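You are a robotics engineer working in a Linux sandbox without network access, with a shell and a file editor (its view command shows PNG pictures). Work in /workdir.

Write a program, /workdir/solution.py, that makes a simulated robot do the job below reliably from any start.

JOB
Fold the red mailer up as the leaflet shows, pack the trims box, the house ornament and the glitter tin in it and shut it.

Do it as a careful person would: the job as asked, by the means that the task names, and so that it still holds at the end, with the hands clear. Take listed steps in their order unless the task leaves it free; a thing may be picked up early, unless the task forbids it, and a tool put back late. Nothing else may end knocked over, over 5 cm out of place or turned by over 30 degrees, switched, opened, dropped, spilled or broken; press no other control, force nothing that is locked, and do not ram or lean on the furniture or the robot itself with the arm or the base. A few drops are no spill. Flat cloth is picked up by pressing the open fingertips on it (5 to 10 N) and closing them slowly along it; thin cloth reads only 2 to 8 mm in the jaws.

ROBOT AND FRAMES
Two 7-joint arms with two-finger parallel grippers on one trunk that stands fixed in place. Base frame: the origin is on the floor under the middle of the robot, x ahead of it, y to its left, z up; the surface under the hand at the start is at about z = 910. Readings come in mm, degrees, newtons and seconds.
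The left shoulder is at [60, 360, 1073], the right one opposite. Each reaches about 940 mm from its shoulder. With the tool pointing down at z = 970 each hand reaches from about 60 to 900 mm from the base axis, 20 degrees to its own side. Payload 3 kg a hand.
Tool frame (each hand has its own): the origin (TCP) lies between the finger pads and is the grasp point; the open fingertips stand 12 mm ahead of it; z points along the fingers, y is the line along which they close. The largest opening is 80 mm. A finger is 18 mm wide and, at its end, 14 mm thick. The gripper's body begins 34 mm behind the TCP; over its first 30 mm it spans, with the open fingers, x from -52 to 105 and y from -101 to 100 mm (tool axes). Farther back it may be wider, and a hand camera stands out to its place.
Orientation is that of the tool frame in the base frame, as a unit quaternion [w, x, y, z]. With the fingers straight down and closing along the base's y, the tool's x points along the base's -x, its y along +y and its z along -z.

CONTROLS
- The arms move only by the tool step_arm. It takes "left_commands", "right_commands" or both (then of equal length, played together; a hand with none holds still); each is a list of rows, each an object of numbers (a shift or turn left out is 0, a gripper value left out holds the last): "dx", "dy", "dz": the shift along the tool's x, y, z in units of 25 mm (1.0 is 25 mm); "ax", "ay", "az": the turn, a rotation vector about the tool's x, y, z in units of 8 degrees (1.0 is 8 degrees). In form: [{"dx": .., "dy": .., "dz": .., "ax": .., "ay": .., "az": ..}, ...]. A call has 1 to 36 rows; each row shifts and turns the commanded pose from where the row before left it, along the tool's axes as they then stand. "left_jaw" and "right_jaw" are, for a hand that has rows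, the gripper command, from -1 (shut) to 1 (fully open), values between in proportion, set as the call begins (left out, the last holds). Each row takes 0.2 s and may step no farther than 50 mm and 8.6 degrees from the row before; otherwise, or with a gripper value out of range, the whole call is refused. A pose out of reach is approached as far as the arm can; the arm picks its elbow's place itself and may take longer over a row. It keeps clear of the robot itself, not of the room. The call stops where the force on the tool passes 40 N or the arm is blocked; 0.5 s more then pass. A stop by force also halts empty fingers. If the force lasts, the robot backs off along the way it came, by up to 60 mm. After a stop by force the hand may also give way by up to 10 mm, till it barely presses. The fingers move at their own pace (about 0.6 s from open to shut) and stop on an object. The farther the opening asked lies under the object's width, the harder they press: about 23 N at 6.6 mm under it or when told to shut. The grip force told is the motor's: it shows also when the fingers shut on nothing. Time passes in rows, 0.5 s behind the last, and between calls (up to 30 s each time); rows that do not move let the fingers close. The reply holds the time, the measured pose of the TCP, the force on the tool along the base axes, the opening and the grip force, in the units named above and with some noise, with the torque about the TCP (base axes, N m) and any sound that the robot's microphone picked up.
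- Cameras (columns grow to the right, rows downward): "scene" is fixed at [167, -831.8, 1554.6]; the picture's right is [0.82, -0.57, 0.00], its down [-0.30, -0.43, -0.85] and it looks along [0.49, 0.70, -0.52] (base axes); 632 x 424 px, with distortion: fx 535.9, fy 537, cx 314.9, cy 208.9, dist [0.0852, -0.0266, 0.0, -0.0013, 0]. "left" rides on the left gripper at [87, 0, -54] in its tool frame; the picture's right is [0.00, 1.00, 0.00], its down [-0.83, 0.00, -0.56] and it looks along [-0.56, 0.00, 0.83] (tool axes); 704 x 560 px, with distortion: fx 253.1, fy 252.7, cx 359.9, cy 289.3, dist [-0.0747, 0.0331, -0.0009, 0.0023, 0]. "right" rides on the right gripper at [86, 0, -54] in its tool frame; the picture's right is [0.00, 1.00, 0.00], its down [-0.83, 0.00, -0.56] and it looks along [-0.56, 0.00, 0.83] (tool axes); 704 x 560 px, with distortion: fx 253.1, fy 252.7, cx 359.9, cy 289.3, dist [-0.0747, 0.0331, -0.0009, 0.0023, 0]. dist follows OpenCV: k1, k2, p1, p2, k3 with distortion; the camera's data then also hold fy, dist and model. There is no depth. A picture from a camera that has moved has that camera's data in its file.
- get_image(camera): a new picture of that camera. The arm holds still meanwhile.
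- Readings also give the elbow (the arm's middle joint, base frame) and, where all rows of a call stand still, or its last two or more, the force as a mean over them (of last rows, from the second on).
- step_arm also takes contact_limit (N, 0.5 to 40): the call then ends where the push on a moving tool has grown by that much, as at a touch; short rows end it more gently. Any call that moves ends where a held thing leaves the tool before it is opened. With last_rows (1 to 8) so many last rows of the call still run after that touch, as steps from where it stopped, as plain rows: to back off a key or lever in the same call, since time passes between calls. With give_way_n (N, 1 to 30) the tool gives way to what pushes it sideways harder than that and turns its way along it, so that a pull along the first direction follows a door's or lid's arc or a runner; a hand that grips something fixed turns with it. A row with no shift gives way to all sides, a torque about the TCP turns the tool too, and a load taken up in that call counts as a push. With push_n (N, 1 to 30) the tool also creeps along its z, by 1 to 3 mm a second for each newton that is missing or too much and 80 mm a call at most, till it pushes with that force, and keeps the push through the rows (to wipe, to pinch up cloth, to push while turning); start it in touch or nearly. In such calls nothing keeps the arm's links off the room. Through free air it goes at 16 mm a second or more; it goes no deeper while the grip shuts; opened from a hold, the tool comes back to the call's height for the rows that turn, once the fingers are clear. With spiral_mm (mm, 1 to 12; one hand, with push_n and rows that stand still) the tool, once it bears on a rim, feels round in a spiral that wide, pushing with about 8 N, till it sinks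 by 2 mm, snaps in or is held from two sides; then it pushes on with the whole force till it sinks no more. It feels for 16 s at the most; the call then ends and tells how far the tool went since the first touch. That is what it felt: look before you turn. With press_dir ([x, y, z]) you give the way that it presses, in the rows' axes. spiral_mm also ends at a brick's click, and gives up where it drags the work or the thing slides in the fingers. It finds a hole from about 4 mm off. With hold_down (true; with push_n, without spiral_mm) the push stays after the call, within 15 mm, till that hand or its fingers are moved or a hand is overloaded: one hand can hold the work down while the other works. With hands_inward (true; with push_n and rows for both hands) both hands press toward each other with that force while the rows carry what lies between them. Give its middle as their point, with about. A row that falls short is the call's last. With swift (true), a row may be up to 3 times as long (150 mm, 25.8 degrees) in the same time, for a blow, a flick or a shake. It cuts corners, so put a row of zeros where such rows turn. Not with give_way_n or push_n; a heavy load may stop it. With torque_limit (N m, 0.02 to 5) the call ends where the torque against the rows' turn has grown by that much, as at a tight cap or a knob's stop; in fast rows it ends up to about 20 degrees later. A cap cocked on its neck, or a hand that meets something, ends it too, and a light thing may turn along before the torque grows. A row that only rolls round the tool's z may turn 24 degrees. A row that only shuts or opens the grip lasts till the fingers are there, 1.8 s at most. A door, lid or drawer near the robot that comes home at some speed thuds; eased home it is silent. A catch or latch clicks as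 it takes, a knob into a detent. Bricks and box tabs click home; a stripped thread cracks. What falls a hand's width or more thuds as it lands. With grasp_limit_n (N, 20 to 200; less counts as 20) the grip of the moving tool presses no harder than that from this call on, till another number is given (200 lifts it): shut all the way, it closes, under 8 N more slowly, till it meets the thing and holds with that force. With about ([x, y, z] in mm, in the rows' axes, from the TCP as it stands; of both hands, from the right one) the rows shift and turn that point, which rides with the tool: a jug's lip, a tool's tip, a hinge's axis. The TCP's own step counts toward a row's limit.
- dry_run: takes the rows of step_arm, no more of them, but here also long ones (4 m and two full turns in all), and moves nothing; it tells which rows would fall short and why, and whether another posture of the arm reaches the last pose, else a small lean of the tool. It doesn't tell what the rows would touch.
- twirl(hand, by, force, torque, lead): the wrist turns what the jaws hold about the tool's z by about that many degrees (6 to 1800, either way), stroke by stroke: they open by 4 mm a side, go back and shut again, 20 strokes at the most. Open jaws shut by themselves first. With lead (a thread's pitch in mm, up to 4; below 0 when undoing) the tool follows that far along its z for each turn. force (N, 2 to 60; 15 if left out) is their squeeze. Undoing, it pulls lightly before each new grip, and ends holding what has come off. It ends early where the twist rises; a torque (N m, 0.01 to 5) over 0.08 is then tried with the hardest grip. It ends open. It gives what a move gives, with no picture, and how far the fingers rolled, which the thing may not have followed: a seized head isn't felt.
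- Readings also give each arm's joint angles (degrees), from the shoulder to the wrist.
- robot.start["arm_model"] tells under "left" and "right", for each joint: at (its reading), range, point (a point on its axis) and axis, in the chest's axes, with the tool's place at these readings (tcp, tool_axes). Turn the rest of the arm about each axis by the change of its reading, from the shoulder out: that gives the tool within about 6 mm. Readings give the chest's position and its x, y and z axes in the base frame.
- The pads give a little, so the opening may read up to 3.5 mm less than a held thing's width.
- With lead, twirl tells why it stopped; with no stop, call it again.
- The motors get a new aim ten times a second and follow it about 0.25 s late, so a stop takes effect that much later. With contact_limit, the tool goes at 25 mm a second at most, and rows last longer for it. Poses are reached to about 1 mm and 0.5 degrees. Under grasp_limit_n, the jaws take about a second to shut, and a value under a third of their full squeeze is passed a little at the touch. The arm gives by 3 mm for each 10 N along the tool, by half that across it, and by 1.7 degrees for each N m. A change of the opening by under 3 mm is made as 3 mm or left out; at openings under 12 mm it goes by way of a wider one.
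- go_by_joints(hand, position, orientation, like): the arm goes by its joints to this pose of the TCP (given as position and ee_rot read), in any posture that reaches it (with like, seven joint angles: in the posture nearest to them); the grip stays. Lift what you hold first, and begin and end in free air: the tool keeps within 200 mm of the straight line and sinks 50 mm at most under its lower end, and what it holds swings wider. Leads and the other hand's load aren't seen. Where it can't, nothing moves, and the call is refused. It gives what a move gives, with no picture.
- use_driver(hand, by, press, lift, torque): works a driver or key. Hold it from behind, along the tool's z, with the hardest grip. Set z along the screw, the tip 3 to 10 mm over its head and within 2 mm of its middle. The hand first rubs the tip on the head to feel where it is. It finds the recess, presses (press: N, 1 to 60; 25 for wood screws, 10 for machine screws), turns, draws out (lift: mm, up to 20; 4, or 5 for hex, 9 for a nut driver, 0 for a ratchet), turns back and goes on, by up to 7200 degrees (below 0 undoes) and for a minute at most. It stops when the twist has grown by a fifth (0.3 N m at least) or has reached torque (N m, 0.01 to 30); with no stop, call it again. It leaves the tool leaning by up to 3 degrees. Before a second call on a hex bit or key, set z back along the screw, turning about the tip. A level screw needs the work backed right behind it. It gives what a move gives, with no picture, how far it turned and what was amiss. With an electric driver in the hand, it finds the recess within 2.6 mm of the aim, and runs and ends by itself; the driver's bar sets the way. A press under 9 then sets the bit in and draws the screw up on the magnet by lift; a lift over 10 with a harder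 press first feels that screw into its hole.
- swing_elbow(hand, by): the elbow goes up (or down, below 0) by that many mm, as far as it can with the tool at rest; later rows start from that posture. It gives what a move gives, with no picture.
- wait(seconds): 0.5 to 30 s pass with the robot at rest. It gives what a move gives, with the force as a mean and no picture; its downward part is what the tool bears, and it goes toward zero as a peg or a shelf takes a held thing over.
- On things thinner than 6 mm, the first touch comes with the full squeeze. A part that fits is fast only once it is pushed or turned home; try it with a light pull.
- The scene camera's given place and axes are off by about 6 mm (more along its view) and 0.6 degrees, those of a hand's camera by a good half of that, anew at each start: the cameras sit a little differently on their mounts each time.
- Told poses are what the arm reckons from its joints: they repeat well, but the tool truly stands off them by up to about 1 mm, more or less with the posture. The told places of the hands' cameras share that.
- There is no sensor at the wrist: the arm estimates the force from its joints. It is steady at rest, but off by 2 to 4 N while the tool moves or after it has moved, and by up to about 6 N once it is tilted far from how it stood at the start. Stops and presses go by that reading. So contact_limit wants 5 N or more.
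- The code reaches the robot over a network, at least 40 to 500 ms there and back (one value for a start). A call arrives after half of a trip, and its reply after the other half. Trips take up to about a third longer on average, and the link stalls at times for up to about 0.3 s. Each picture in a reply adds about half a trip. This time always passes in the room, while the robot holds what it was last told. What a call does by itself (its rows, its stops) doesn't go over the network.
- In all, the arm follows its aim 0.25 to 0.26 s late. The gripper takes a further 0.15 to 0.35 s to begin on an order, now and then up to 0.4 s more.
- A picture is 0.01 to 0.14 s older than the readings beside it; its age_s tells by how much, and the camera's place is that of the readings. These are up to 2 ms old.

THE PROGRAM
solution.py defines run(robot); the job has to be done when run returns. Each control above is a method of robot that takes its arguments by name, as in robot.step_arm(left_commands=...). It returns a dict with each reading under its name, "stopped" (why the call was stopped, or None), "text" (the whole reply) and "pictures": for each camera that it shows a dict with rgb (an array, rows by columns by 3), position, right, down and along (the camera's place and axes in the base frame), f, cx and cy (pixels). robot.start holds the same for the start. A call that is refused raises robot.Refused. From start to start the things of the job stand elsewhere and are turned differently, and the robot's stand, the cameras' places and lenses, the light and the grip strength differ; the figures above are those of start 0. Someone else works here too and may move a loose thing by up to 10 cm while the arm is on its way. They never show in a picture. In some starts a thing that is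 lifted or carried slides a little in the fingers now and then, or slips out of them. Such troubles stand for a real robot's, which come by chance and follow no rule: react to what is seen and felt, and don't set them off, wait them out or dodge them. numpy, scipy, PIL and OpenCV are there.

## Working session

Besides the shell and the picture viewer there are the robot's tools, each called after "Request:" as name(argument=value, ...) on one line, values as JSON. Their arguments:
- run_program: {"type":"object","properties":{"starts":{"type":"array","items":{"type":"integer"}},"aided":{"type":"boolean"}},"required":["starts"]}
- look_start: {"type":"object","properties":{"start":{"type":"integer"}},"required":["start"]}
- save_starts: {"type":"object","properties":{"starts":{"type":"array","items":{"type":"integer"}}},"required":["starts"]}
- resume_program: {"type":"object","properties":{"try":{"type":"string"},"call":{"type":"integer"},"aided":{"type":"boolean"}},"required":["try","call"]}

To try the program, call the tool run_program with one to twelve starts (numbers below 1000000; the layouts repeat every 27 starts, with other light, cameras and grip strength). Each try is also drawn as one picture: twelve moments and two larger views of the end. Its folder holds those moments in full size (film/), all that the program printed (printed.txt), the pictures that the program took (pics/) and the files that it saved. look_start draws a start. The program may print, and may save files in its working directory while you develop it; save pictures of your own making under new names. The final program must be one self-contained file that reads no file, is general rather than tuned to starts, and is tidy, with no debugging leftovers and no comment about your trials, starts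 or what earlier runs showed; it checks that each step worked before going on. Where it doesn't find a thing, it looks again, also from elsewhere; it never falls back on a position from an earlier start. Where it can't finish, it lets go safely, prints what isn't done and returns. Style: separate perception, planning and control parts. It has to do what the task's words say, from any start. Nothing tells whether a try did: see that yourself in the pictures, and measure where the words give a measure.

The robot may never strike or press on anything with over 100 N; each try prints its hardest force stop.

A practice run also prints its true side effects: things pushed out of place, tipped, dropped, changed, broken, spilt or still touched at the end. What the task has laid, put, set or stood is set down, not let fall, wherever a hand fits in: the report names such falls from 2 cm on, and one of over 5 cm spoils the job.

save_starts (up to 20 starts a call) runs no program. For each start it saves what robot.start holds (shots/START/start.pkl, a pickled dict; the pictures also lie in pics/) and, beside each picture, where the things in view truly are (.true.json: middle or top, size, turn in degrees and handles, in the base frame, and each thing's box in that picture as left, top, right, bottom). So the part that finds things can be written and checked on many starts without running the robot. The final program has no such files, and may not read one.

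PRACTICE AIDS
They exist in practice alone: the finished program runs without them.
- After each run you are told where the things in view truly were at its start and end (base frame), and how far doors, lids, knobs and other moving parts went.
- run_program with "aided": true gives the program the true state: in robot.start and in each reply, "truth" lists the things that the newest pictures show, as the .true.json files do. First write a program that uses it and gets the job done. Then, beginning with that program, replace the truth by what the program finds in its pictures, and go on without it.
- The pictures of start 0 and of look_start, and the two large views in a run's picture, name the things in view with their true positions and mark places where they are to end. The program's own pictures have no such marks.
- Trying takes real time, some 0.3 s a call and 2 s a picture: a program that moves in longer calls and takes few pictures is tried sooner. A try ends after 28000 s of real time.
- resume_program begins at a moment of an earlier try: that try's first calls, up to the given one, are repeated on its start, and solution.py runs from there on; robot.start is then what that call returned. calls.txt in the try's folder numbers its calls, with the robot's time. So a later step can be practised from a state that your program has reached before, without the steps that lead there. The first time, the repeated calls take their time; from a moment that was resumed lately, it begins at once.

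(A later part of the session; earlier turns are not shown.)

```bash
cd /workdir && cat src/p7_fold.py
```

```text
class Job(Layout):
    """The leaflet's steps and the packing. Each begins and ends with the hands at their lookouts."""

    TRIES = 7
    ELSEWHERE = ((0, 0), (0, 0), (20, 20), (-15, -20), (25, -10), (-15, 25), (0, 0))

    def begin(self):
        """Looks again after a setback, and brings the mailer back to where the hands work best; or
        a little elsewhere, if they have lacked room or reach there."""
        if self.setbacks:
            self.look()
        ahead, aside = self.ELSEWHERE[self.cramps]
        goal = shift(ahead, aside * (4 if "left inner" in self.world.locked else 1)) @ self.work_pose
        off = inverse(goal) @ self.world.mailer
        if np.linalg.norm(off[:2, 3]) > 15 or abs(yaw_of(off)) > 9:
            hand = "right" if self.world.state["y"] < 130 else "left"
            pose = self.hold_side(hand) if self.world.state["left wing"] > 45 else self.hold_front(hand, 30, 44)
            self.arms.move({hand: [goal @ mirrored(pose, SIDES[hand])]}, step=10)
            self.world.expect(goal)
            self.let_go(hand)
            self.look()

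    def raise_front_wall(self):
        self.look()
        if self.world.state["front"] < 20 and self.setbacks:
            self.lay_out()
            self.look()
        if self.world.state["front"] < 78:
            self.lift_front_wall(0 if self.world.state["front"] < 60 else 40)
        self.require(["front"], 78, 95)
        self.work_pose = self.room.handy_pose(self.work_pose[1, 3])

    def lift_front_wall(self, first):
        """Lifts the wall, from that angle on, and creases it well past upright."""
        start = shift(y=-30) @ front_lift(first, 5)
        self.arms.take_posture("right", ELBOW_OUT)
        self.approach("left", raised(BASE_HOLD, 70), jaw=OPEN)
        self.approach("right", raised(start, 100), start, jaw=OPEN)
        self.check_place("left")
        self.hold_down("left", BASE_HOLD)
        self.go("right", front_lift(first, 5), step=8)
        self.go("right", *[front_lift(a) for a in (*range(0, 30, 3), *range(30, 141, 5)) if a >= first])
        angle = self.crease("right", "front", front_lift, FRONT_FINGER, range(146, 176, 3), 148)
        self.go("right", *[front_lift(a, 3) for a in range(angle - 5, 70, -5)])
        self.arms.forget("right")
        self.go("right", shift(60, 0, 80) @ self.here("right"))
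        self.arms.ease_off("left", 80)
        self.look({"front": 84, "right front ear": -5, "left front ear": -5})

    def raise_back_wall(self):
        self.begin()
        if self.world.state["back"] < 76:
            self.crease_back_wall(self.world.state["back"])
        self.require(["back"], 76, 95)

    def crease_back_wall(self, angle):
        """Raises the wall from that angle, by the lid, and creases it well past upright."""
        if angle < 40:
            self.lift_by_wing(max(angle, 0))
            self.hold_down("right", MIDDLE_HOLD)
            self.go("left", *[folded(("back", a)) @ wing_pinch(10) for a in (*range(58, 77, 3), *range(73, 54, -3))])
            self.arms.ease_off("right", 90)
            self.go("right", raised(FLAP_HOLD, 70), raised(FLAP_HOLD, 50))
            self.arms.forget("right")
            angle = 55
        else:
            self.approach("right", raised(FLAP_HOLD, 70), jaw=60)
            self.approach("left", shift(x=70) @ lid_lever(angle - 6), lid_lever(angle - 6), jaw=OPEN)
        self.hold_down("right", FLAP_HOLD)
        self.go("left", lid_lever(angle), jaw=OPEN, step=12)
        self.go("left", *map(lid_lever, sweep(angle + 3, 143, 4)))
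        self.arms.ease_off("right", 120)
        way = [shift(110, 0, 65) @ back_press(125), raised(back_press(125), 30)]
        self.go("right", *way, back_press(122), jaw=0, settle=True)
        self.go("right", *map(back_press, range(126, 151, 3)))
        angle = self.crease("right", "back", back_press, FRONT_PAD, sweep(153, 168, 2.5), 148.5)
        self.go("right", *map(back_press, np.arange(angle - 4, 122, -4)), *way[::-1], shift(90, 0, 35) @ way[0])
        self.arms.forget("right")
        self.go("left", *map(lid_lever, range(140, 73, -6)))
        self.go("left", shift(x=70) @ self.here("left"), settle=True)
        self.look({"back": 83, "lid": 0, "right back ear": -8, "left back ear": -8})

    def lift_by_wing(self, back):
        """Rolls the blank up by its front wall so that the left hand can pinch a wing, and lays it
        down again with the lid raised. back: the back wall's angle so far."""
        def wing(roll, pitch, fold, *pinch):
            return tipped(roll, -END_U, pitch) @ folded(("back", max(fold, back))) @ wing_pinch(*pinch)

        def over_base(pitch):
            return shift(*apply(tipped(0, 1, pitch), (30, -3, CARD)) - (30, -3, CARD)) @ MIDDLE_HOLD

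        catch, shares = wing(26, -11, 0, 0, -47, -10, 165), sweep(0, 1, 1 / 15)[1:]
        self.approach("left", backed(catch, 70), jaw=OPEN)
        grip = self.hold_front("right", 30)
        self.go("right", *[tipped(26 * k, END_U, 5 * k) @ grip for k in sweep(0.1, 1, 0.1)])
        self.go("left", catch, step=10)
        self.go_both(right=[tipped(26 - 26 * k, END_U, 5 + 5 * k) @ grip for k in shares],
                     left=[wing(26 - 26 * k, 43 * k - 11, 10 * k, 10 * k, 47 * k - 47, 15 * k - 10, 165 + 18 * k)
                           for k in shares])
        self.shut_on_card("left")
        self.let_go("right", 50, 70)
        self.go("right", raised(over_base(32), 60), raised(over_base(32), 2), jaw=60)
        self.go_both(right=[raised(over_base(32 - 32 * k), 1) for k in shares],
                     left=[wing(0, 32 - 32 * k, 10 + 46 * k, 10) for k in shares])

    def fold_ears(self, hand):
        self.begin()
        state, ears = self.world.state, {f"{hand} back ear": self.fold_back_ear, f"{hand} front ear": self.fold_front_ear}
        open_ears = [ear for ear in ears if state[ear] < 58]
        if open_ears:
            self.hold_front(OTHER[hand], 72, 54, 29)
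            for ear in open_ears:
                ears[ear](hand, state[PANELS[ear][0]])
            self.let_go(OTHER[hand])
            self.look({**dict.fromkeys(open_ears, 70), "back": state["back"] - 2})
        self.require(ears, 58, 100)

    def fold_back_ear(self, hand, wall):
        def beside(skew, out, off):
            way = folded(("back", wall), ("back ear", 32))[:3, :3] @ (out, 0, off)
            return shift(*way) @ back_ear_pinch(32, wall, skew)

        self.approach(hand, raised(beside(25, 65, 8), 50), beside(25, 50, 8), jaw=OPEN)
        self.go(hand, beside(25, 17, 8), beside(25, 15, -6), beside(38, 0, -6), step=10)
        self.go(hand, back_ear_pinch(32, wall), jaw=0)
        self.shut_on_card(hand)
        self.go(hand, *[back_ear_pinch(a, np.interp(a, (32, 50), (wall, 80))) for a in sweep(38, 90, 6)])
        self.go(hand, *[shift(x=-4) @ back_ear_pinch(90, 80)] * 3, jaw=14)
        pushing = back_ear_pinch(90, 80, 27)
        self.go(hand, shift(x=-8) @ pushing, shift(x=-36) @ pushing, step=5)
        way_out = ((-28, -9, 0), (-14, -15, 1), (4, -17, 2), (14, -17, 4), (14, -30, 50))
        self.go(hand, *[shift(*offset) @ pushing for offset in way_out], step=8)
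        self.arms.forget(hand)

    def fold_front_ear(self, hand, wall):
        start, end = front_ear_pinch(22, wall), front_ear_pinch(122, wall)
        self.go(hand, shift(x=45) @ backed(start, 90), backed(start, 70), jaw=60, settle=True)
        self.go(hand, start, step=15)
        self.arms.set_jaws(hand, 5.5)
        self.go(hand, *[front_ear_pinch(a, wall) for a in sweep(27, 122, 5.3)])
        self.go(hand, *[end @ shift(y=7)] * 2, jaw=14)
        self.go(hand, *[end @ shift(y=10)] * 2)
        self.go(hand, *[front_ear_pinch(a, wall) for a in sweep(122, 76, 6.6)])
        self.let_go(hand, 24)
        self.go(hand, shift(60, 0, 40) @ self.here(hand))

    def roll_side(self, hand):
        if not self.setbacks:
            self.arms.clicks = 0
        self.begin()
        if f"{hand} inner" in self.world.locked:
            return
        if self.world.state[f"{hand} outer"] > 80:
            self.approach(hand, raised(side_pinch(28, 46), 80), side_pinch(28, 46), jaw=34)
            self.lock_side(hand)
        elif hand == "right":
            self.roll_first_side()
        else:
            self.roll_second_side()
        self.look()

    def roll_first_side(self):
        """The right side, with both walls held upright so that their ears let the top down."""
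        grip = self.hold_front("left", 45)
        self.raise_side("right", grip, END_U)
        self.go("left", folded(("front", 90 - self.world.state["front"])) @ grip, step=3)
        self.go("right", *map(side_roll, range(68, 153, 4)))
        self.let_go("left", 20)
        self.go("left", shift(40, 0, 170) @ self.here("left"), shift(30, -40, 70) @ lid_prop(90), jaw=0)
        self.go("left", raised(lid_prop(63), 50), lid_prop(63))
        slack = self.arms.force("left")
        self.go("left", lid_prop(91), step=10)
        if np.linalg.norm(self.arms.force("left") - slack) > 8:      # the back ear is caught on the top's end
            self.go("right", *map(side_roll, (*range(148, 131, -4), *range(132, 153, 4))))
        self.roll_inner_wall("right")
        self.lock_side("right")
        self.go("left", lid_prop(86), raised(lid_prop(86), 55), shift(120, -100, 55) @ lid_prop(86))

    def roll_second_side(self):
        """The left side, whose ears are pressed in further first, now that the walls are stiff."""
        grip = self.hold_front("right", 58)
        for wall in ("back", "front"):
            near = shift(x=18) @ ear_press(wall, 70)
            clear = shift(25, -15 * (wall == "back"), 45) @ near
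            self.retire("left")
            self.approach("left", clear, near, jaw=OPEN)
            self.go("left", *[ear_press(wall, a) for a in (*range(62, 163, 5), *range(155, 60, -8))], near, clear)
            self.arms.forget("left")
        self.retire("left")
        self.raise_side("left", grip, 100)
        self.go("left", *map(side_roll, range(68, 153, 4)))
        self.let_go("right", 20)
        self.go("right", shift(120, 0, 40) @ self.here("right"))
        self.roll_inner_wall("left")
        self.lock_side("left")

    def raise_side(self, hand, grip, pivot):
        """Rolls the mailer up for a finger to get under the side flap, which stays on the finger as
        the mailer is laid down again."""
        roll, shares = bearing(np.sqrt((pivot + 220) ** 2 - 140 ** 2), 140), sweep(0, 1, 1 / 15)[1:]
        under = side_catch(roll, -pivot, 0, 30)
        self.go(hand, make_pose(LOBBY, under), jaw=ROLL_OPENING)
        self.go(hand, shift(36, 0, 35) @ under, settle=True)
        self.go(OTHER[hand], *[tipped(roll * k, pivot) @ grip for k in sweep(0.1, 1, 0.1)])
        self.go(hand, under, step=15)
        self.go_both(**{OTHER[hand]: [tipped(roll - roll * k, pivot) @ grip for k in shares],
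                        hand: [side_catch(roll - roll * k, -pivot, 65 * k * (0.7 + 0.3 * k), 30 - 30 * k)
                               for k in shares]})

    def roll_inner_wall(self, hand):
        self.go(hand, *map(side_roll, range(156, 237, 4)))
        if self.arms.force(hand)[2] > 14:
            raise Trouble(f"the {hand} wall didn't roll in")
        for opening in (38, 28):
            self.go(hand, *[side_pinch(opening, 49, 18)] * 3, jaw=opening)
        self.go(hand, *[side_pinch(14, 46)] * 3, jaw=18)

    def lock_side(self, hand):
        """Pinches the inner wall to the outer one, time and again, and presses its tabs into the slots."""
        arms = self.arms
        for pinches in range(24):
            self.go(hand, *[side_pinch(11, 46)] * 4, jaw=0)
            if arms.opening(hand) < 5:
                break
            if arms.opening(hand) < 9.7 + 0.03 * pinches:
                self.go(hand, *[side_pinch(11, 42)] * 2, jaw=14)
                arms.set_jaws(hand, 8.6)
                self.press_wall(hand, 31, lambda: arms.clicks)
            if arms.clicks:
                break
            arms.set_jaws(hand, arms.opening(hand) + 5, rows=2)
        arms.forget(hand)
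        self.go(hand, *[side_pinch(11, 42)] * 2, jaw=16)
        self.press_wall(hand, 30, lambda: arms.force(hand)[2] > 24)
        self.let_go(hand)
        if not arms.clicks:
            raise Trouble(f"the {hand} wall's tabs didn't click home")
        self.world.state.update(rolled_side(hand), front=88, back=89)
        self.world.locked.update(rolled_side(hand))

    def press_wall(self, hand, force, enough):
        """Presses on the side wall's top with the palm, with up to that force, till it is enough."""
        z = 34.0
        for _ in range(7):
            self.go(hand, *[side_pinch(11, z)] * 3)
            if enough():
                break
            z -= np.clip((force - self.arms.force(hand)[2]) / 2, -2, 6)
        self.go(hand, *[side_pinch(11, 41)] * 3)

    def pack(self, name):
        world = self.world
        if self.setbacks:
            self.look()
            self.seek(name)
        if not self.is_packed(name):
            self.begin()
            self.put_in(name)
        world.packed[name] = inverse(world.mailer) @ world.things[name]
        self.look()

    def put_in(self, name):
        """Lays a thing in its slot; or in the middle, on top, if another has slipped out of its own."""
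        arms, world = self.arms, self.world
        strays = sum(abs(pose[0, 3] - SLOT_U * SLOTS[other]) > 9 for other, pose in world.packed.items())
        side = 0 if strays else SLOTS[name]
        hand, grasp = self.pick_up(name, plain=True)
        facing = turn("z", -90 - yaw_of(grasp))
        end = world.mailer @ raised(slot_pose(side), (0, 3, 20)[strays]) @ facing @ grasp
        inward = -side * world.mailer[:3, 0]

        def over(height, way):
            return shift(*inward * way) @ raised(end, height)

        self.carry(hand, name, grasp, shift(*-20 * world.mailer[:3, 1]) @ over(95, 12), over(84, 12))
        self.check_place(*SIDES)
        arms.move({hand: [over(12, 8), over(2, 0), end]}, step=12, carrying=True)
        width = arms.opening(hand)
        arms.move({hand: [end] * 4}, {hand: width + 7})
        world.things[name] = world.mailer @ shift(SLOT_U * side, 3, CARD) @ facing
        arms.forget(hand)
        if side:                                 # the inner finger nudges it out, to make room for the third
            arms.move({hand: [end, end, over(0, -1.5), over(0, -3), over(0, -3)]}, {hand: width - 1})
            arms.move({hand: [over(0, 1.5)] * 2}, {hand: width + 5})
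        arms.move({hand: [over(25, 6), over(90, 12), over(90, 12)]}, step=15)
        arms.forget(hand)
        if not world.track_thing([arms.view(hand)], name) or not self.is_packed(name):
            raise Trouble(f"the {name} isn't seen in the box")

    def is_packed(self, name):
        u, v, _ = apply(inverse(self.world.mailer), self.world.things[name][:3, 3])
        return abs(u) < OUTER_U - 20 and abs(v) < BACK_V - 15

    def fold_wings(self):
        self.work_pose = self.room.handy_pose(min(self.work_pose[1, 3], 100))
        self.begin()
        for hand in ("left", "right"):
            if self.world.state[f"{hand} wing"] < 86:
                self.fold_wing(hand)
        self.require(["left wing", "right wing"], 86, 105)

    def fold_wing(self, hand):
        self.hold_front(OTHER[hand], 42, 52)
        start = shift(y=12) @ wing_press(0)
        self.approach(hand, shift(50, -50, 60) @ start, shift(45, 0, 20) @ start, start, jaw=OPEN)
        self.go(hand, *map(wing_press, (*range(0, 100, 6), *range(102, 175, 4), *range(168, 70, -8))),
                shift(30, -20, 20) @ wing_press(72))
        self.arms.forget(hand)
        self.let_go(OTHER[hand], distance=110)
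        self.look({f"{hand} wing": 91})

    def fold_tuck(self):
        self.begin()
        state = self.world.state
        if state["tuck"] < 42:
            self.crease_tuck(state["lid"], state["tuck"])
        self.require(["tuck"], 42)

    def hold_left_wall(self):
        self.approach("left", shift(90, 0, 90) @ TOP_HOLD, raised(TOP_HOLD, 20), jaw=70)
        self.check_place("left")
        self.hold_down("left", TOP_HOLD, 18)

    def leave_left_wall(self):
        self.arms.ease_off("left", 8)
        self.go("left", shift(70, 0, 30) @ self.here("left"))
        self.arms.forget("left")

    def crease_tuck(self, lid, angle):
        """Pinches the tuck flap, which stands at that angle, and folds it with the lid drawn back."""
        start, first = tuck_pinch(lid, angle), max(angle, 15 - lid)
        self.approach("right", shift(30, -40, 10) @ backed(start, 50), backed(start, 50), jaw=50)
        self.hold_left_wall()
        self.go("right", start, step=15)
        self.go("right", *[tuck_pinch(lid, first)] * 3, jaw=0)
        self.shut_on_card("right")
        self.go("right", *[tuck_pinch(lid - (lid + 11) * k, first + (102 - first) * k) for k in sweep(0, 1, 1 / 17)])
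        rest = max(lid - 40, 0)
        self.go("right", *[tuck_pinch(rest - (rest + 11) * k, 54 + 48 * k) for k in sweep(7 / 8, 0, 1 / 8)])
        self.let_go("right", 30, 45)
        self.leave_left_wall()
        self.look({"lid": rest, "tuck": 50})

    def shut_lid(self):
        if self.setbacks:
            self.fold_tuck()
        lid, tuck = self.world.state["lid"], self.world.state["tuck"]
        if lid < 87:
            inside = lid > 58 and tuck > 90
            stroke = list(map(lid_press, sweep(lid - 4, 93, 0.9))) if inside else closing_stroke(lid, min(tuck, 75))
            self.approach("right", shift(40, -70, 35) @ stroke[0], raised(stroke[0], 25), jaw=STRADDLE)
            self.hold_left_wall()
            self.go("right", *stroke, *stroke[-1:] * 10, step=10)
            self.go("right", raised(stroke[-1], 90), step=10)
            self.arms.forget("right")
            self.leave_left_wall()
            self.look({"lid": 91, "tuck": 88})
        self.require(["lid"], 87)

    def steps(self):
        return [("find the mailer and the things", self.survey),
                ("lay the blank out", self.lay_out),
                ("raise the front wall", self.raise_front_wall),
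                ("raise the back wall", self.raise_back_wall),
                *[(f"fold the {hand} ears in", partial(self.fold_ears, hand)) for hand in ("left", "right")],
                *[(f"roll the {hand} wall in", partial(self.roll_side, hand)) for hand in ("right", "left")],
                *[(f"pack the {name}", partial(self.pack, name)) for name in SLOTS],
                ("fold the lid's wings", self.fold_wings),
                ("fold the tuck flap", self.fold_tuck),
                ("shut the lid", self.shut_lid)]

    def attempt(self, name, step):
        """Does a step. After a trouble the hands go back to free air and the step begins anew, with
        a new look. Tells whether it got done."""
        self.cramps = 0
        for self.setbacks in range(self.TRIES):
            try:
                step()
                return True
            except Trouble as trouble:
                print(f"Trying to {name}: {trouble}.")
                self.cramps += isinstance(trouble, OutOfReach)
                self.arms.go_back()
        return False

    def give_up(self):
        """Leaves the hands open and clear of everything."""
        for hand in SIDES:
            with suppress(Trouble):
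                self.arms.set_jaws(hand, OPEN)
                self.stand_by(hand)
```

```bash
cd /workdir && cat src/p6_job.py src/p8_run.py
```

```text
# =================================================================================================
# The job
# =================================================================================================

OTHER = {"right": "left", "left": "right"}
SURVEY = ((0, 70, -100, 20, 240), (-40, 80, -160, 32, 230), (-40, 170, 115, -20, 250))
SEARCH = (("right", 600, -150), ("right", 720, -50), ("right", 520, -280), ("left", 620, 250))


class Worker:
    """Looks and moves relative to the mailer. A left hand's poses are the right one's, mirrored."""

    def __init__(self, robot):
        self.arms, self.world = Arms(robot), World(910.0)
        self.room = self.work_pose = None
        self.setbacks = 0                        # how often the present step has gone wrong
        self.cramps = 0                          # and how often that was for lack of room or reach

    def at(self, hand, pose):
        return self.world.mailer @ mirrored(pose, SIDES[hand])

    def go(self, hand, *poses, jaw=None, **options):
        self.arms.move({hand: [self.at(hand, pose) for pose in poses]},
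                       None if jaw is None else {hand: jaw}, **options)

    def go_both(self, **paths):
        self.arms.move({hand: [self.at(hand, pose) for pose in poses] for hand, poses in paths.items()})

    def here(self, hand, measured=False):
        pose = self.arms.pose(hand) if measured else self.arms.aim[hand]
        return mirrored(inverse(self.world.mailer) @ pose, SIDES[hand])

    def approach(self, hand, *poses, jaw):
        """From free air to the first pose, which the hand turns for in the lobby, and on."""
        self.go(hand, make_pose(LOBBY, poses[0]), jaw=jaw)
        self.arms.forget(hand)
        self.go(hand, *poses, settle=True)

    def retire(self, hand, lookout=LOOKOUTS[0]):
        """From free air to the lookout."""
        here = self.here(hand)
        if np.abs(here - lookout).max() > 12:
            far = np.linalg.norm(here[:3, 3] - LOOKOUTS[0][:3, 3]) > 70
            self.go(hand, *[make_pose(LOBBY, here)] * int(far), lookout, lookout)
        self.arms.forget(hand)
        self.arms.take_posture(hand, ELBOW_UP)

    def look(self, moved=None):
        """Brings the hands to their lookouts and measures the mailer, with more views if it isn't as
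        expected. moved: crease: the angle it should now have."""
        world, views, moved = self.world, [], moved or {}
        suspects = sorted(CREASES, key=lambda name: name not in moved) if self.setbacks else moved
        for lookout, cameras in zip(LOOKOUTS, (SIDES, (*SIDES, "scene"))):
            for hand in SIDES:
                self.retire(hand, lookout)
            views += [self.arms.view(camera) for camera in cameras]
            state, share = world.track(views, moved, suspects)
            if share > 0.62 and all(abs(state[name] - moved.get(name, world.state[name])) < 15 for name in CREASES):
                break
        if share < 0.6:
            raise Trouble("the mailer isn't seen as it should be")
        world.accept(state)

    def check_place(self, *hands):
        """Makes sure, just before a touch, that the mailer is still where it was measured."""
        world = self.world
        state, share = world.locate([self.arms.view(hand) for hand in hands], world.state)
        if share > 0.55 and np.linalg.norm(mailer_pose(state)[:3, 3] - world.mailer[:3, 3]) > 6:
            raise Trouble("the mailer has moved")
        if share < 0.35 and not self.setbacks:
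            raise Trouble("the mailer isn't seen where it was")

    def shut_on_card(self, hand, least=1.5, most=8.0):
        if not least < self.arms.set_jaws(hand, 0) < most:
            raise Trouble(f"the {hand} hand missed the card")

    def hold_front(self, hand, u, height=34.0, pitch=0.0):
        """Pinches the front wall. Gives the hand's pose."""
        pose = front_pinch(u, self.world.state["front"], height, pitch)
        self.approach(hand, make_pose((u + 20, FRONT_V - 10, 160), pose), raised(pose, 70), jaw=36)
        self.check_place(hand)
        self.go(hand, pose, step=15, settle=True)
        self.shut_on_card(hand)
        return pose

    def hold_side(self, hand):
        """Pinches the hand's own side wall, once that is rolled in. Gives the hand's pose."""
        self.approach(hand, shift(x=60) @ backed(SIDE_HOLD, 90), backed(SIDE_HOLD, 60), jaw=34)
        self.check_place(hand)
        self.go(hand, SIDE_HOLD, step=15, settle=True)
        self.shut_on_card(hand, 5, 13)
        return SIDE_HOLD

    def let_go(self, hand, opening=30.0, distance=60.0):
        self.arms.set_jaws(hand, opening, rows=3)
        self.go(hand, backed(self.here(hand), distance))
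        self.arms.forget(hand)

    def hold_down(self, hand, pose, force=25.0):
        self.arms.press(hand, self.at(hand, pose), force)

    def crease(self, hand, wall, pose_at, tool_point, angles, goal):
        """Presses a wall on through the angles till it is at the goal or resists. Gives the last."""
        for angle in angles:
            self.go(hand, pose_at(angle), pose_at(angle))
            if fold_reached(self.here(hand, True), tool_point, wall) > goal or self.arms.force(hand)[2] > 20:
                break
        return angle

    def require(self, names, least, most=180):
        for name in names:
            if not least <= self.world.state[name] <= most:
                raise Trouble(f"the {name} stands at {self.world.state[name]:.0f} degrees")


class Layout(Worker):
    """Surveys the counter, moves the things about and lays the blank out at the counter's edge."""

    def overlook(self, station):
        """Both hands look at the flat blank from one of the survey's stations."""
        ahead, aside, azimuth, pitch, distance = station
        x, y, z = np.clip(apply(self.world.mailer, BLANK_MIDDLE), (520, 0, 0), (640, 180, 2000))
        poses = {hand: placed((x + ahead, y - side * aside, z), downward(side * azimuth, pitch), (0, 0, distance))
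                 for hand, side in SIDES.items()}
        self.travel(**poses)
        return [self.arms.view(hand) for hand in SIDES]

    def travel(self, **poses):
        """Up, over and down."""
        aim = self.arms.aim
        self.arms.move({hand: [raised(aim[hand], 0.7 * max(pose[2, 3] - aim[hand][2, 3], 0)), pose, pose, pose]
                        for hand, pose in poses.items()}, settle=True)
        for hand in poses:
            self.arms.forget(hand)

    def stand_by(self, hand, aside=380):
        self.travel(**{hand: placed((430, 10 - aside * SIDES[hand], self.world.state["z"] + 290), downward(180))})

    def survey(self):
        world = self.world
        first = [self.arms.view(*pair) for pair in self.arms.robot.start["pictures"].items()]
        world.state, _ = search_blank(first, world.state)
        views = [view for station in SURVEY for view in self.overlook(station)] + [self.arms.view("scene")]
        world.state, _ = search_blank(views, world.state)
        if not world.calibrate(views):
            raise Trouble("the flat blank wasn't found")
        edge = find_counter_edge(views + first, world.state)
        if edge is None:
            raise Trouble("the counter's edge wasn't found")
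        for aside in (190, 380):
            self.stand_by("right", aside)
            views.append(self.arms.view("right"))
        for name in world.find_things(views, THINGS):
            views += self.seek(name)
        self.room = Room(carve_heights(views + first, world.state), world.state["z"], edge).without(world.things)
        self.work_pose = choose_work_pose(self.room)

    def seek(self, name):
        """Looks for a thing from above, where it was last and here and there. Gives the views."""
        world, views, stations = self.world, [], list(SEARCH)
        if name in world.things:
            x, y = world.things[name][:2, 3]
            stations.insert(0, ("right" if y < 150 else "left", min(x - 30, 700), y))
        for hand, x, y in stations:
            self.stand_by(OTHER[hand])
            self.travel(**{hand: placed((x, y, world.state["z"] + 290), downward(180, 10))})
            views.append(self.arms.view(hand))
            if found := not world.find_things(views[-1:], [name]):
                break
        if found or name in world.things and world.find_fallen(views, name):
            near = self.look_down(name)          # in a single view a thing on its edge can pass for a flat one
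            if found and world.track_thing(near, name) or world.find_fallen(near, name):
                return views
        raise Trouble(f"the {name} wasn't found")

    def look_down(self, name):
        """Two views straight down, beside a thing."""
        x, y, z = self.world.things[name][:3, 3]
        hand, views = "right" if y < 150 else "left", []
        self.stand_by(OTHER[hand])
        for ahead, aside in ((-50, -50), (0, 50)):
            self.travel(**{hand: placed((min(x + ahead, 790), y + aside, z + 260), downward(-20 * SIDES[hand], -35))})
            views.append(self.arms.view(hand))
        return views

    def look_round(self, name):
        """Sees more exactly how much room there is round a thing."""
        views, state = self.look_down(name), self.world.state
        self.room = self.room.lowered(np.minimum(carve_heights(views, state),
                                                 slope_heights(views, state, self.world.things[name][:2, 3])))
        if not self.world.track_thing(views, name):
            self.seek(name)

    def look_at_blank(self):
        views = self.overlook(SURVEY[0])
        state, share = self.world.locate(views, self.world.state)
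        if share < 0.7:
            views += self.overlook(SURVEY[1])
            state, share = self.world.locate(views, search_blank(views, state)[0])
        if share < 0.6:
            raise Trouble("the flat blank wasn't found")
        self.world.expect(mailer_pose(state))

    def room_for(self, name, state=None, but=None):
        """The room with the mailer and the other things in it."""
        others = {other: pose for other, pose in self.world.things.items() if other not in (name, but)}
        return self.room.holding(others, state or self.world.state)

    def routes(self, name, hand, end, points, loaded=False):
        """Ways for the hand to a pose, the best first."""
        start, places = self.arms.aim[hand], [LOBBY]
        if loaded:
            places += itertools.product((190, 240, 290), (-25, 30), (start[2, 3] - self.room.z, 115))
        detours = [apply(self.world.mailer, np.multiply(place, (side, 1, 1))) for place in places
                   for side in (1, -1) if place is LOBBY or side * (self.world.state["y"] - start[1, 3]) > 0]
        ways = plan_routes(self.room_for(name), hand, start, end, points, [start[:3, 3]] * loaded + detours, loaded)
        return [poses for cost, poses in ways if cost < ways[0][0] + 8]

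    def choose_grasp(self, name, plain, sequel=None):
        """The hand, its grasp in the thing's frame and its way there; None if none has room.
        sequel(hand, grasp): the ranked ways to go on from a grasp."""
        pose = self.world.things[name]
        grasps = plan_grasps(self.room_for(name), name, pose, plain)
        if sequel:
            grasps = ranked([(cost + way[0], hand, grasp) for cost, hand, grasp in thinned(grasps, pose)
                             for way in sequel(hand, grasp)[:1]], np.inf)
        for _, hand, grasp in grasps[:12]:
            self.stand_by(OTHER[hand])
            route = self.routes(name, hand, way_down(pose @ grasp)[0], hand_points(GRASP_OPENING))[0]
            if self.arms.reaches({hand: route + way_down(pose @ grasp)}):
                return hand, grasp, route
        return None

    def come_over(self, hand, name, route, opening):
        """Takes the route to above a thing. Tells whether that is still where it was."""
        before = self.world.things[name]
        self.arms.move({hand: [*route, route[-1]]}, {hand: opening}, settle=True)
        self.arms.forget(hand)
        if not self.world.track_thing([self.arms.view(hand)], name):
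            self.seek(name)
            return False
        return displacement(name, before, self.world.things[name]) < 10

    def pick_up(self, name, plain, sequel=None):
        """Takes a thing, with a plain grasp or with any; makes room for that first if need be.
        Gives the hand and its pose in the thing's frame."""
        looked = False
        for _ in range(8):
            if self.world.standing_height(name):
                self.topple(name)
            elif choice := self.choose_grasp(name, plain, sequel):
                hand, grasp, route = choice
                if self.come_over(hand, name, route, GRASP_OPENING) and self.grip(hand, name, grasp):
                    return hand, grasp
            elif not looked:
                self.look_round(name)
                looked = True
            elif plain and self.choose_grasp(name, False):
                self.park(name, self.room.reserving([], self.work_pose))
            else:
                self.make_room(name)
        raise Trouble(f"the {name} could not be taken")

    def grip(self, hand, name, grasp):
        """From above a thing down to it and, with it, up a little. Tells whether it was caught."""
        arms, (above, near, pose) = self.arms, way_down(self.world.things[name] @ grasp)
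        arms.move({hand: [near]}, step=20, settle=True)
        arms.move({hand: [pose]}, step=8)
        if 44 < arms.set_jaws(hand, 0, rows=5) < 64:
            arms.move({hand: [raised(pose, 10), near]}, step=15, carrying=True)
            return True
        arms.set_jaws(hand, GRASP_OPENING)
        arms.move({hand: [near, above]}, step=20)
        arms.forget(hand)
        return False

    def make_room(self, name):
        """Takes away a neighbour that hems a thing in, or else pushes the thing."""
        things = self.world.things
        distances = {other: np.linalg.norm(things[other][:3, 3] - things[name][:3, 3]) for other in things
                     if other != name and other not in self.world.packed}
        neighbour = next((other for other in sorted(distances, key=distances.get)
                          if distances[other] < 170 and self.choose_grasp(other, False)), None)
        helps = neighbour and plan_grasps(self.room_for(name, None, neighbour), name, things[name], False)
        if not helps and self.push_free(name):
            return
        if not neighbour:
            raise OutOfReach(f"there is no room to take the {name}")
        self.park(neighbour, self.room.reserving([], self.work_pose, things[name]))

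    def push_free(self, name):
        """Pushes a thing that is hemmed in to where it can be taken. Tells whether there is a way."""
        for _, hand, poses, end in plan_pushes(self.room_for(name), name, self.world.things[name])[:10]:
            if self.push(name, hand, poses):
                self.world.things[name] = end
                self.seek(name)
                return True
        return False

    def topple(self, name):
        """Lays a thing flat that has come to stand on an edge."""
        ways = plan_topples(self.room_for(name), name, self.world.things[name], self.world.standing_height(name))
        if not any(self.push(name, hand, poses) for _, hand, poses in ways[:10]):
            raise OutOfReach(f"there is no room to lay the {name} flat")
        self.seek(name)

    def push(self, name, hand, poses):
        """Takes the shut fingers down to the first pose, through the others and up, if the arm can."""
        arms = self.arms
        self.stand_by(OTHER[hand])
        route = self.routes(name, hand, raised(way_down(poses[0])[0], 30), hand_points(0))[0]
        if not arms.reaches({hand: route + poses}):
            return False
        arms.move({hand: route}, {hand: 0}, settle=True)
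        arms.move({hand: way_down(poses[0])}, step=10)
        arms.move({hand: poses}, step=5)
        arms.move({hand: way_down(poses[-2])[::-1]}, step=15, settle=True)
        arms.forget(hand)
        return True

    def carry(self, hand, name, grasp, *poses):
        load = apply(inverse(grasp), thing_points(name) - (0, 0, 8))
        routes = self.routes(name, hand, poses[0], np.vstack([hand_points(50), load]), loaded=True)
        route = next((route for route in routes[:8] if self.arms.reaches({hand: route})), routes[0])
        self.arms.move({hand: [*route, *poses[1:], poses[-1]]}, step=25, carrying=True, settle=True)

    def park(self, name, taken):
        """Sets a thing down where it is out of the way and easy to take."""
        arms, things = self.arms, self.world.things

        def spots(hand, grasp):
            later = self.room_for(name, open_box(self.work_pose))
            return plan_parking(self.room_for(name), later, taken, name, things[name], hand, grasp)

        hand, grasp = self.pick_up(name, False, spots)
        spot = next((spot for _, spot in spots(hand, grasp)[:10] if arms.reaches({hand: way_down(spot @ grasp)})),
                    things[name])
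        above, near, pose = way_down(spot @ grasp)
        self.carry(hand, name, grasp, near)
        arms.move({hand: [raised(pose, 0.7)] * 2}, step=8, carrying=True)
        arms.set_jaws(hand, GRASP_OPENING)
        arms.forget(hand)
        things[name] = spot
        self.come_over(hand, name, [near, above], GRASP_OPENING)

    def lay_out(self):
        """Clears the way and slides the blank till its front wall stands out over the edge."""
        for name in THINGS if self.setbacks else ():
            self.seek(name)
        seen, unsettled = False, set() if self.setbacks else set(THINGS)
        for _ in range(16):
            off = inverse(self.work_pose) @ self.world.mailer
            arrived = abs(off[0, 3]) < 12 and -10 < off[1, 3] < 3 and abs(yaw_of(off)) < 2
            path = [self.world.mailer] if arrived else plan_slide(self.room, self.world.mailer, self.work_pose)
            taken = self.room.reserving(path, self.work_pose)
            gaps = {name: taken.clearance([pose], thing_points(name))[0] for name, pose in self.world.things.items()}
            movers = [name for name in sorted(gaps, key=gaps.get)
                      if gaps[name] < 4 or arrived and name in unsettled and self.is_awkward(name)]
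            if movers:
                self.park(movers[0], taken)
                unsettled.discard(movers[0])
                seen = False
            elif not seen:
                self.look_at_blank()
                seen = True
            elif arrived:
                return
            else:
                self.slide(path)
                seen = False
        raise Trouble("the blank didn't get to the counter's edge")

    def is_awkward(self, name):
        """Whether a thing will be hard to take once the box stands in the arm's way."""
        later = self.room_for(name, open_box(self.room.handy_pose(self.work_pose[1, 3])))
        return not ranked(plan_grasps(later, name, self.world.things[name], False), 2)

    def slide(self, path):
        """Slides the blank along as much of the path as the hands can with one hold."""
        arms = self.arms

        def cage(poses, gap, height=0.0):
            return {hand: [raised(pose @ notch_pose(*notch, gap), height) for pose in poses]
                    for hand, notch in notches.items()}

        for count, notches in plan_strokes(self.room.holding(self.world.things), path)[:8]:
            above, stroke = cage(path[:1], 5, 60), cage([*path[:count:3], path[count - 1]], 0)
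            if arms.reaches({hand: above[hand] + stroke[hand] for hand in SIDES}):
                break
        else:
            raise OutOfReach("the blank can't be slid from where it lies")
        arms.move(cage(path[:1] * 3, 5, 60), dict.fromkeys(SIDES, NOTCH_OPENING), settle=True)
        arms.forget(*SIDES)
        self.check_place(*SIDES)
        try:
            arms.move(cage(path[:1], 5, 5), step=15, settle=True)
            arms.move(cage(path[:1], 5, -0.4), step=2)
            arms.move(cage(path[:1], 0.8, -0.4), step=3)
            arms.move(cage(path[:count], 0.8, -0.4), step=9)
            self.world.expect(path[count - 1])
            arms.move(cage([path[count - 1]], 2, 6), step=3)
        finally:
            arms.move({hand: [raised(arms.aim[hand], 55)] for hand in SIDES}, step=20)
            arms.forget(*SIDES)


def run(robot):
    job = Job(robot)
    steps = job.steps()
    for index, (name, step) in enumerate(steps):
        if not job.attempt(name, step):
            job.give_up()
            print("Not done:", "; ".join(name for name, _ in steps[index:]))
            return
    print("The mailer is folded, packed and shut.")
```

```bash
cd /workdir && cat src/p5_control.py src/p3_world.py; sed -n 630,660p runs/118_start50/calls.txt | cut -c1-260
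```

```text
# =================================================================================================
# Control
# =================================================================================================

class OutOfReach(Trouble):
    """The arm can't follow a path; nothing of its last part was moved."""


class LostGrip(Trouble):
    """What a hand held has left its fingers."""


def rotation_between(a, b):
    return Rotation.from_matrix(a[:3, :3].T @ b[:3, :3]).as_rotvec(degrees=True)


def lean_and_azimuth(pose, hand):
    """The hand's lean as a rotation vector, and its camera's azimuth within the wrist's range."""
    z = pose[:3, 2]
    axis = np.cross((0, 0, -1.0), z)
    size = np.linalg.norm(axis)
    lean = axis / max(size, 1e-9) * bearing(-z[2], size)
    x = Rotation.from_rotvec(-lean, degrees=True).apply(pose[:3, 0])
    lowest = (-70 if hand == "left" else -290) - 60 * z[1]
    return lean, (bearing(x[0], x[1]) - lowest) % 360 + lowest


def between(a, b, hand, step, swing=7.5, least=1):
    """Poses from a to b, no more than a step and a swing apart, b included."""
    way, rotation = b[:3, 3] - a[:3, 3], rotation_between(a, b)
    angle = np.linalg.norm(rotation)
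    if angle < 25:
        def axes(k):
            return a[:3, :3] @ Rotation.from_rotvec(rotation * k, degrees=True).as_matrix()
    else:
        (lean, azimuth), (end_lean, end_azimuth) = lean_and_azimuth(a, hand), lean_and_azimuth(b, hand)
        angle = abs(end_azimuth - azimuth) + np.linalg.norm(end_lean - lean)

        def axes(k):
            leaning = Rotation.from_rotvec(lean + (end_lean - lean) * k, degrees=True).as_matrix()
            return leaning @ downward(azimuth + (end_azimuth - azimuth) * k)[:3, :3]
    count = int(np.ceil(max(np.linalg.norm(way) / step, angle / swing, least) - 1e-6))
    return [make_pose(a[:3, 3] + way * k, axes(k)) for k in np.arange(1, count + 1) / count]


def rows_along(poses):
    rows = []
    for a, b in zip(poses, poses[1:]):
        values = [*apply(inverse(a), b[:3, 3]) / 25, *rotation_between(a, b) / 8]
        rows.append(dict(zip(("dx", "dy", "dz", "ax", "ay", "az"), map(float, values))))
    return rows


ELBOW_UP = (0, -25, 20, 143, 35, 36, -45)        # joint angles of either arm at its lookout
ELBOW_OUT = (-80, 45, 125, 142, -55, 40, 30)


class Arms:
    """Moves the hands along base frame poses and keeps the newest readings."""

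    ROWS = 36

    def __init__(self, robot):
        self.robot, self.reading = robot, robot.start
        self.aim = {hand: self.pose(hand) for hand in SIDES}
        self.asked = dict.fromkeys(SIDES, OPEN)
        self.leaning = {}                        # hand: how its aim was shifted to press straight
        self.trail = []                          # (poses, openings) that lead back to free air
        self.clicks = 0

    def pose(self, hand):
        quaternion = np.roll(self.reading[f"{hand}_ee_rot"], -1)
        return make_pose(self.reading[f"{hand}_position"], Rotation.from_quat(quaternion).as_matrix())

    def force(self, hand):
        return np.array(self.reading[f"{hand}_force"])

    def opening(self, hand):
        return self.reading[f"{hand}_gripper_width"]

    def view(self, camera, picture=None):
        if picture is None:
            reply = self.robot.get_image(camera=camera)
            self.clicks += "click" in self._heard(reply)
            picture = reply["pictures"][camera]
        hands = {hand: (self.pose(hand), self.opening(hand), np.array(self.reading[f"{hand}_elbow"]))
                 for hand in SIDES}
        return View(camera, picture, hands)

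    def reaches(self, paths):
        """Whether the arms can follow the paths, told without moving."""
        return self._in_reach({f"{hand}_commands": rows_along([self.aim[hand], *poses[:self.ROWS]])
                               for hand, poses in self._fill(paths, 120, 25).items()})

    def move(self, paths, jaws=None, step=40.0, settle=False, carrying=False, **options):
        """Moves each hand through its poses. jaws: the openings asked as the move begins.
        settle: the move ends in free air, where the aim can be set to the measured pose.
        carrying: it is a trouble if what the fingers hold leaves them."""
        ahead = self._fill(paths, step)
        openings = {f"{hand}_jaw": float(opening) * 2 / OPEN - 1 for hand, opening in (jaws or {}).items()}
        self.trail.append(({hand: [self.aim[hand]] for hand in paths}, dict(self.asked)))
        self.asked.update(jaws or {})
        while any(ahead.values()):
            commands = {f"{hand}_commands": rows_along([self.aim[hand], *poses[:self.ROWS]])
                        for hand, poses in ahead.items()}
            length = max(sum(np.abs(list(row.values())).sum() for row in rows) for rows in commands.values())
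            if length > 2.5 and not self._in_reach(commands):
                raise OutOfReach(f"a move of the {' and '.join(paths)} hand is out of reach")
            try:
                self.reading = self.robot.step_arm(**commands, **openings, **options)
            except self.robot.Refused as refusal:
                raise Trouble(f"a move was refused: {refusal}")
            self.clicks += "click" in self._heard(self.reading)
            stop = self.reading["stopped"]
            row = re.search(r"row (\d+)", stop or "")
            done = min(int(row.group(1)) - 1 if row else self.ROWS, len(next(iter(ahead.values()))) - bool(stop))
            for hand, poses in ahead.items():
                self.trail[-1][0][hand] += poses[:done]
                self.aim[hand] = self.trail[-1][0][hand][-1]
            ahead = {hand: poses[done:] for hand, poses in ahead.items()}
            if not stop:
                continue
            self.aim.update({hand: self.pose(hand) for hand in paths})
            if "held thing" not in stop:
                raise Trouble(stop.split(";")[0])
            if carrying:
                self.forget(*paths)
                raise LostGrip("the thing left the fingers")
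            ahead = self._fill(ahead, step)
        if settle:
            self.aim.update({hand: self.pose(hand) for hand in paths})

    def take_posture(self, hand, joints):
        """Keeps the tool's pose, in free air, and bends the arm about as the joint angles say."""
        if np.abs(np.subtract(self.reading[f"{hand}_joint angles"], joints)[[0, 2]]).max() < 45:
            return
        quaternion = np.roll(Rotation.from_matrix(self.aim[hand][:3, :3]).as_quat(), 1)
        try:
            self.reading = self.robot.go_by_joints(hand=hand, position=self.aim[hand][:3, 3].tolist(),
                                                   orientation=quaternion.tolist(), like=list(joints))
        except self.robot.Refused:
            return
        self.aim[hand] = self.pose(hand)

    def set_jaws(self, hand, opening, rows=4):
        """Gives the fingers time to get to the opening or to meet something. Tells where they are."""
        self.move({hand: [self.aim[hand]] * rows}, {hand: opening})
        return self.opening(hand)

    def press(self, hand, pose, force):
        """Presses down at the pose and stays so, without dragging what is under the fingers."""
        self.move({hand: [raised(pose, 3)]})
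        options = dict(press_dir=[float(-a) for a in pose[2, :3]], hold_down=True)
        self.leaning[hand] = np.zeros(3)
        for push in (9, force):
            self.move({hand: [self.aim[hand]] * 5}, push_n=push, **options)
        self.leaning[hand] = self.force(hand) * (0.3, 0.3, 0)
        self.move({hand: [shift(*self.leaning[hand]) @ self.aim[hand]] * 2}, push_n=force, **options)
        del self.trail[-3:]

    def ease_off(self, hand, height=20.0):
        """Ends a press."""
        start = shift(*-self.leaning.pop(hand)) @ self.aim[hand]
        try:
            self.move({hand: [raised(start, 9), raised(start, 9 + height)]}, step=3, settle=True)
        except Trouble:
            self.move({hand: [raised(self.aim[hand], height)]}, step=3, settle=True)
        self.trail.pop()

    def forget(self, *hands):
        """The hands are in free air, so their ways there need never be gone back."""
        for (poses, _), hand in itertools.product(self.trail, hands):
            poses.pop(hand, None)
        self.trail = [entry for entry in self.trail if entry[0]]

    def go_back(self):
        """Takes the hands back the way they came, opening them where they had closed."""
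        for hand in list(self.leaning):
            self.ease_off(hand)
        trail = list(self.trail)
        for poses, openings in reversed(trail):
            try:
                self.move({hand: path[::-1] for hand, path in poses.items()}, step=20)
                for hand in poses:
                    if openings[hand] > self.asked[hand]:
                        self.set_jaws(hand, openings[hand])
            except Trouble:
                continue
        self.trail = []

    def _fill(self, paths, step, swing=7.5):
        """Lists of poses, a row apart, that lead the hands through their paths in step."""
        filled = {hand: [self.aim[hand]] for hand in paths}
        for index in range(max(map(len, paths.values()))):
            legs = {hand: (filled[hand][-1], path[min(index, len(path) - 1)], hand, step, swing)
                    for hand, path in paths.items()}
            count = max(len(between(*leg)) for leg in legs.values())
            for hand, leg in legs.items():
                filled[hand] += between(*leg, count)
        return {hand: poses[1:] for hand, poses in filled.items()}

    def _in_reach(self, commands):
        try:
            return self.robot.dry_run(**commands)["text"].startswith("every row is in reach")
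        except self.robot.Refused:
            return False

    @staticmethod
    def _heard(reply):
        return "".join(line for line in reply["text"].splitlines() if line.startswith("heard"))



class World:
    """What is known of the mailer, the things and the cameras' mounts."""

    MOUNT_SPREAD = {key: size * (1.7 if camera == "scene" else 1) for camera, keys in MOUNT_KEYS.items()
                    for key, size in zip(keys, (3.5, 3.5, 4.5, 0.35, 0.35, 0.35))}

    def __init__(self, z):
        self.state = {**dict.fromkeys([*CREASES, *self.MOUNT_SPREAD, "x", "y", "yaw"], 0.0), "z": z}
        self.things = {}                         # name: the pose of its foot
        self.rests = {}                          # name: how it rests on that, if it isn't face up
        self.packed = {}                         # name: that pose in the mailer's frame
        self.locked = set()                      # creases that can't move any more

    @property
    def mailer(self):
        return mailer_pose(self.state)

    def expect(self, pose):
        self.accept({**self.state, "x": pose[0, 3], "y": pose[1, 3], "yaw": yaw_of(pose)})

    def calibrate(self, views, freedom=1.0):
        """Fits the cameras' mounts together with the flat blank. Tells whether all agrees."""
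        spread = {key: size * freedom for key, size in self.MOUNT_SPREAD.items()}
        self.state, share = fit_mailer(views, self.state, {"x": 20, "y": 20, "yaw": 5, **spread})
        return share > 0.7

    def accept(self, state):
        self.state = state
        self.things.update({name: self.mailer @ pose for name, pose in self.packed.items()})

    def track(self, views, moved, suspects):
        """The mailer's state and the share of its rims found. moved: crease: the angle it should now
        have; suspects: the creases that may stand at any angle."""
        fits = []
        for prior in ({**self.state, **moved}, self.state)[:1 + bool(moved)]:
            fits.append(self._measure_folds(views, *self.locate(views, prior, moved), suspects))
            if fits[-1][1] > 0.78:
                break
        return max(fits, key=lambda fit: fit[1])

    def locate(self, views, prior, moved=()):
        """The mailer's state, near the prior one or shifted, and the share of its rims found."""
        fit = self._fit(views, prior, moved)
        if fit[1] < 0.75:
            overlap, state = Overlap(views), prior
            for step, count in ((24, 11), (8, 5)):
                offsets = np.array(sorted(np.arange(-5, 6) * step, key=abs)[:count])
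                state = overlap.scan(state, x=state["x"] + offsets, y=state["y"] + offsets)
                state = overlap.scan(state, yaw=state["yaw"] + offsets / 4)
            other = self._fit(views, state, moved)
            if other[1] > fit[1] + 0.05:
                return other
        return fit

    def _fit(self, views, prior, moved):
        spread = {name: 8 if name in moved else 2 for name in CREASES if name not in self.locked}
        return fit_mailer(views, prior, {"x": 8, "y": 8, "yaw": 4, **spread})

    def _measure_folds(self, views, state, share, suspects):
        """Tries every angle for the creases whose panels don't clearly show where the state has them."""
        overlap, angles, changed = Overlap(views), np.arange(-15.0, 127, 3), []
        expected, found = rim_support(views, state)
        for name in suspects:
            if name in self.locked or found @ BEYOND[name] > 0.65 * expected @ BEYOND[name] + 2:
                continue
            options = [{**state, name: angle} for angle in (state[name], *angles)]
            supports = [rim_support(views, option) for option in options]
            scores = np.array([np.dot((-0.45, 1), support).sum() + overlap(option) / 10
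                               for support, option in zip(supports, options)])
            best = scores.argmax()
            if scores[best] > scores[0] + 3.5 and supports[best][1] @ BEYOND[name] > 4:
                state, (expected, found) = options[best], supports[best]
                changed.append(name)
        return self._fit(views, state, changed) if changed else (state, share)

    def find_things(self, views, names, height=0.0):
        """Searches the counter for things. Gives the names of those that were not found."""
        grid, z = Grid((350, 1020), (-600, 600), 3.0), self.state["z"] + height + THING_HEIGHT
        missing = []
        for name, guesses in search_things(views, self.state, names, grid, z).items():
            pose, match = max((fit_thing(views, self.state, name, guess) for guess in guesses), key=lambda fit: fit[1])
            if match > GOOD_MATCH[name]:
                self.things[name] = pose
                self.rests.pop(name, None)
            else:
                missing.append(name)
        return missing

    def find_fallen(self, views, name, ways=None):
        """Tells whether a thing that doesn't show its top was found. ways: how it may rest, if that is known."""
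        match, pose, rest = search_fallen(views, self.state, name, ways or list(rests(name)))
        if match > 0.62:
            self.things[name], self.rests[name] = pose, rest
        return match > 0.62

    def standing_height(self, name):
        """How high a thing is that has come to stand on an edge; 0 if it lies flat."""
        height = apply(self.rests.get(name, np.eye(4)), body_points(name))[:, 2].max()
        return height * (height > 2 * THING_HEIGHT)

    def track_thing(self, views, name):
        """Tells whether the thing was found again, at its last place or elsewhere."""
        if name in self.rests:
            return self.find_fallen(views, name, [self.rests[name]])
        pose, match = fit_thing(views, self.state, name, self.things[name])
        if match > GOOD_MATCH[name] - 0.25 * (displacement(name, pose, self.things[name]) < 6):
            self.things[name] = pose
            return True
        return not self.find_things(views, [name])


def displacement(name, a, b):
    """How far a thing's outline lies apart in two poses."""
    outline = [(0, 0, 0)] if name == "glitter tin" else [(x, y, 0) for x, y in THINGS[name]]
    return np.linalg.norm(apply(a, outline) - apply(b, outline), axis=1).max()


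GOOD_MATCH = {"trims box": 0.82, "house ornament": 0.82, "glitter tin": 0.66}
630 987.0 s get_image
631 987.5 s dry_run
632 989.2 s step_arm
633 991.1 s step_arm
634 991.3 s dry_run
635 994.0 s step_arm
636 994.2 s dry_run
637 996.3 s step_arm
638 996.5 s dry_run
639 1004.4 s step_arm
640 1004.6 s dry_run
641 1008.3 s step_arm
642 1010.0 s step_arm
643 1010.2 s dry_run
644 1012.2 s step_arm
645 1012.4 s dry_run
646 1015.3 s step_arm
647 1015.5 s dry_run
648 1019.9 s step_arm
649 1020.1 s get_image
650 1020.4 s get_image
651 1021.2 s dry_run
652 1023.9 s step_arm
653 1024.1 s dry_run
654 1025.8 s step_arm
655 1026.0 s get_image
656 1027.9 s step_arm
657 1029.8 s step_arm
658 1030.0 s dry_run
659 1032.3 s step_arm
660 1034.0 s step_arm
```

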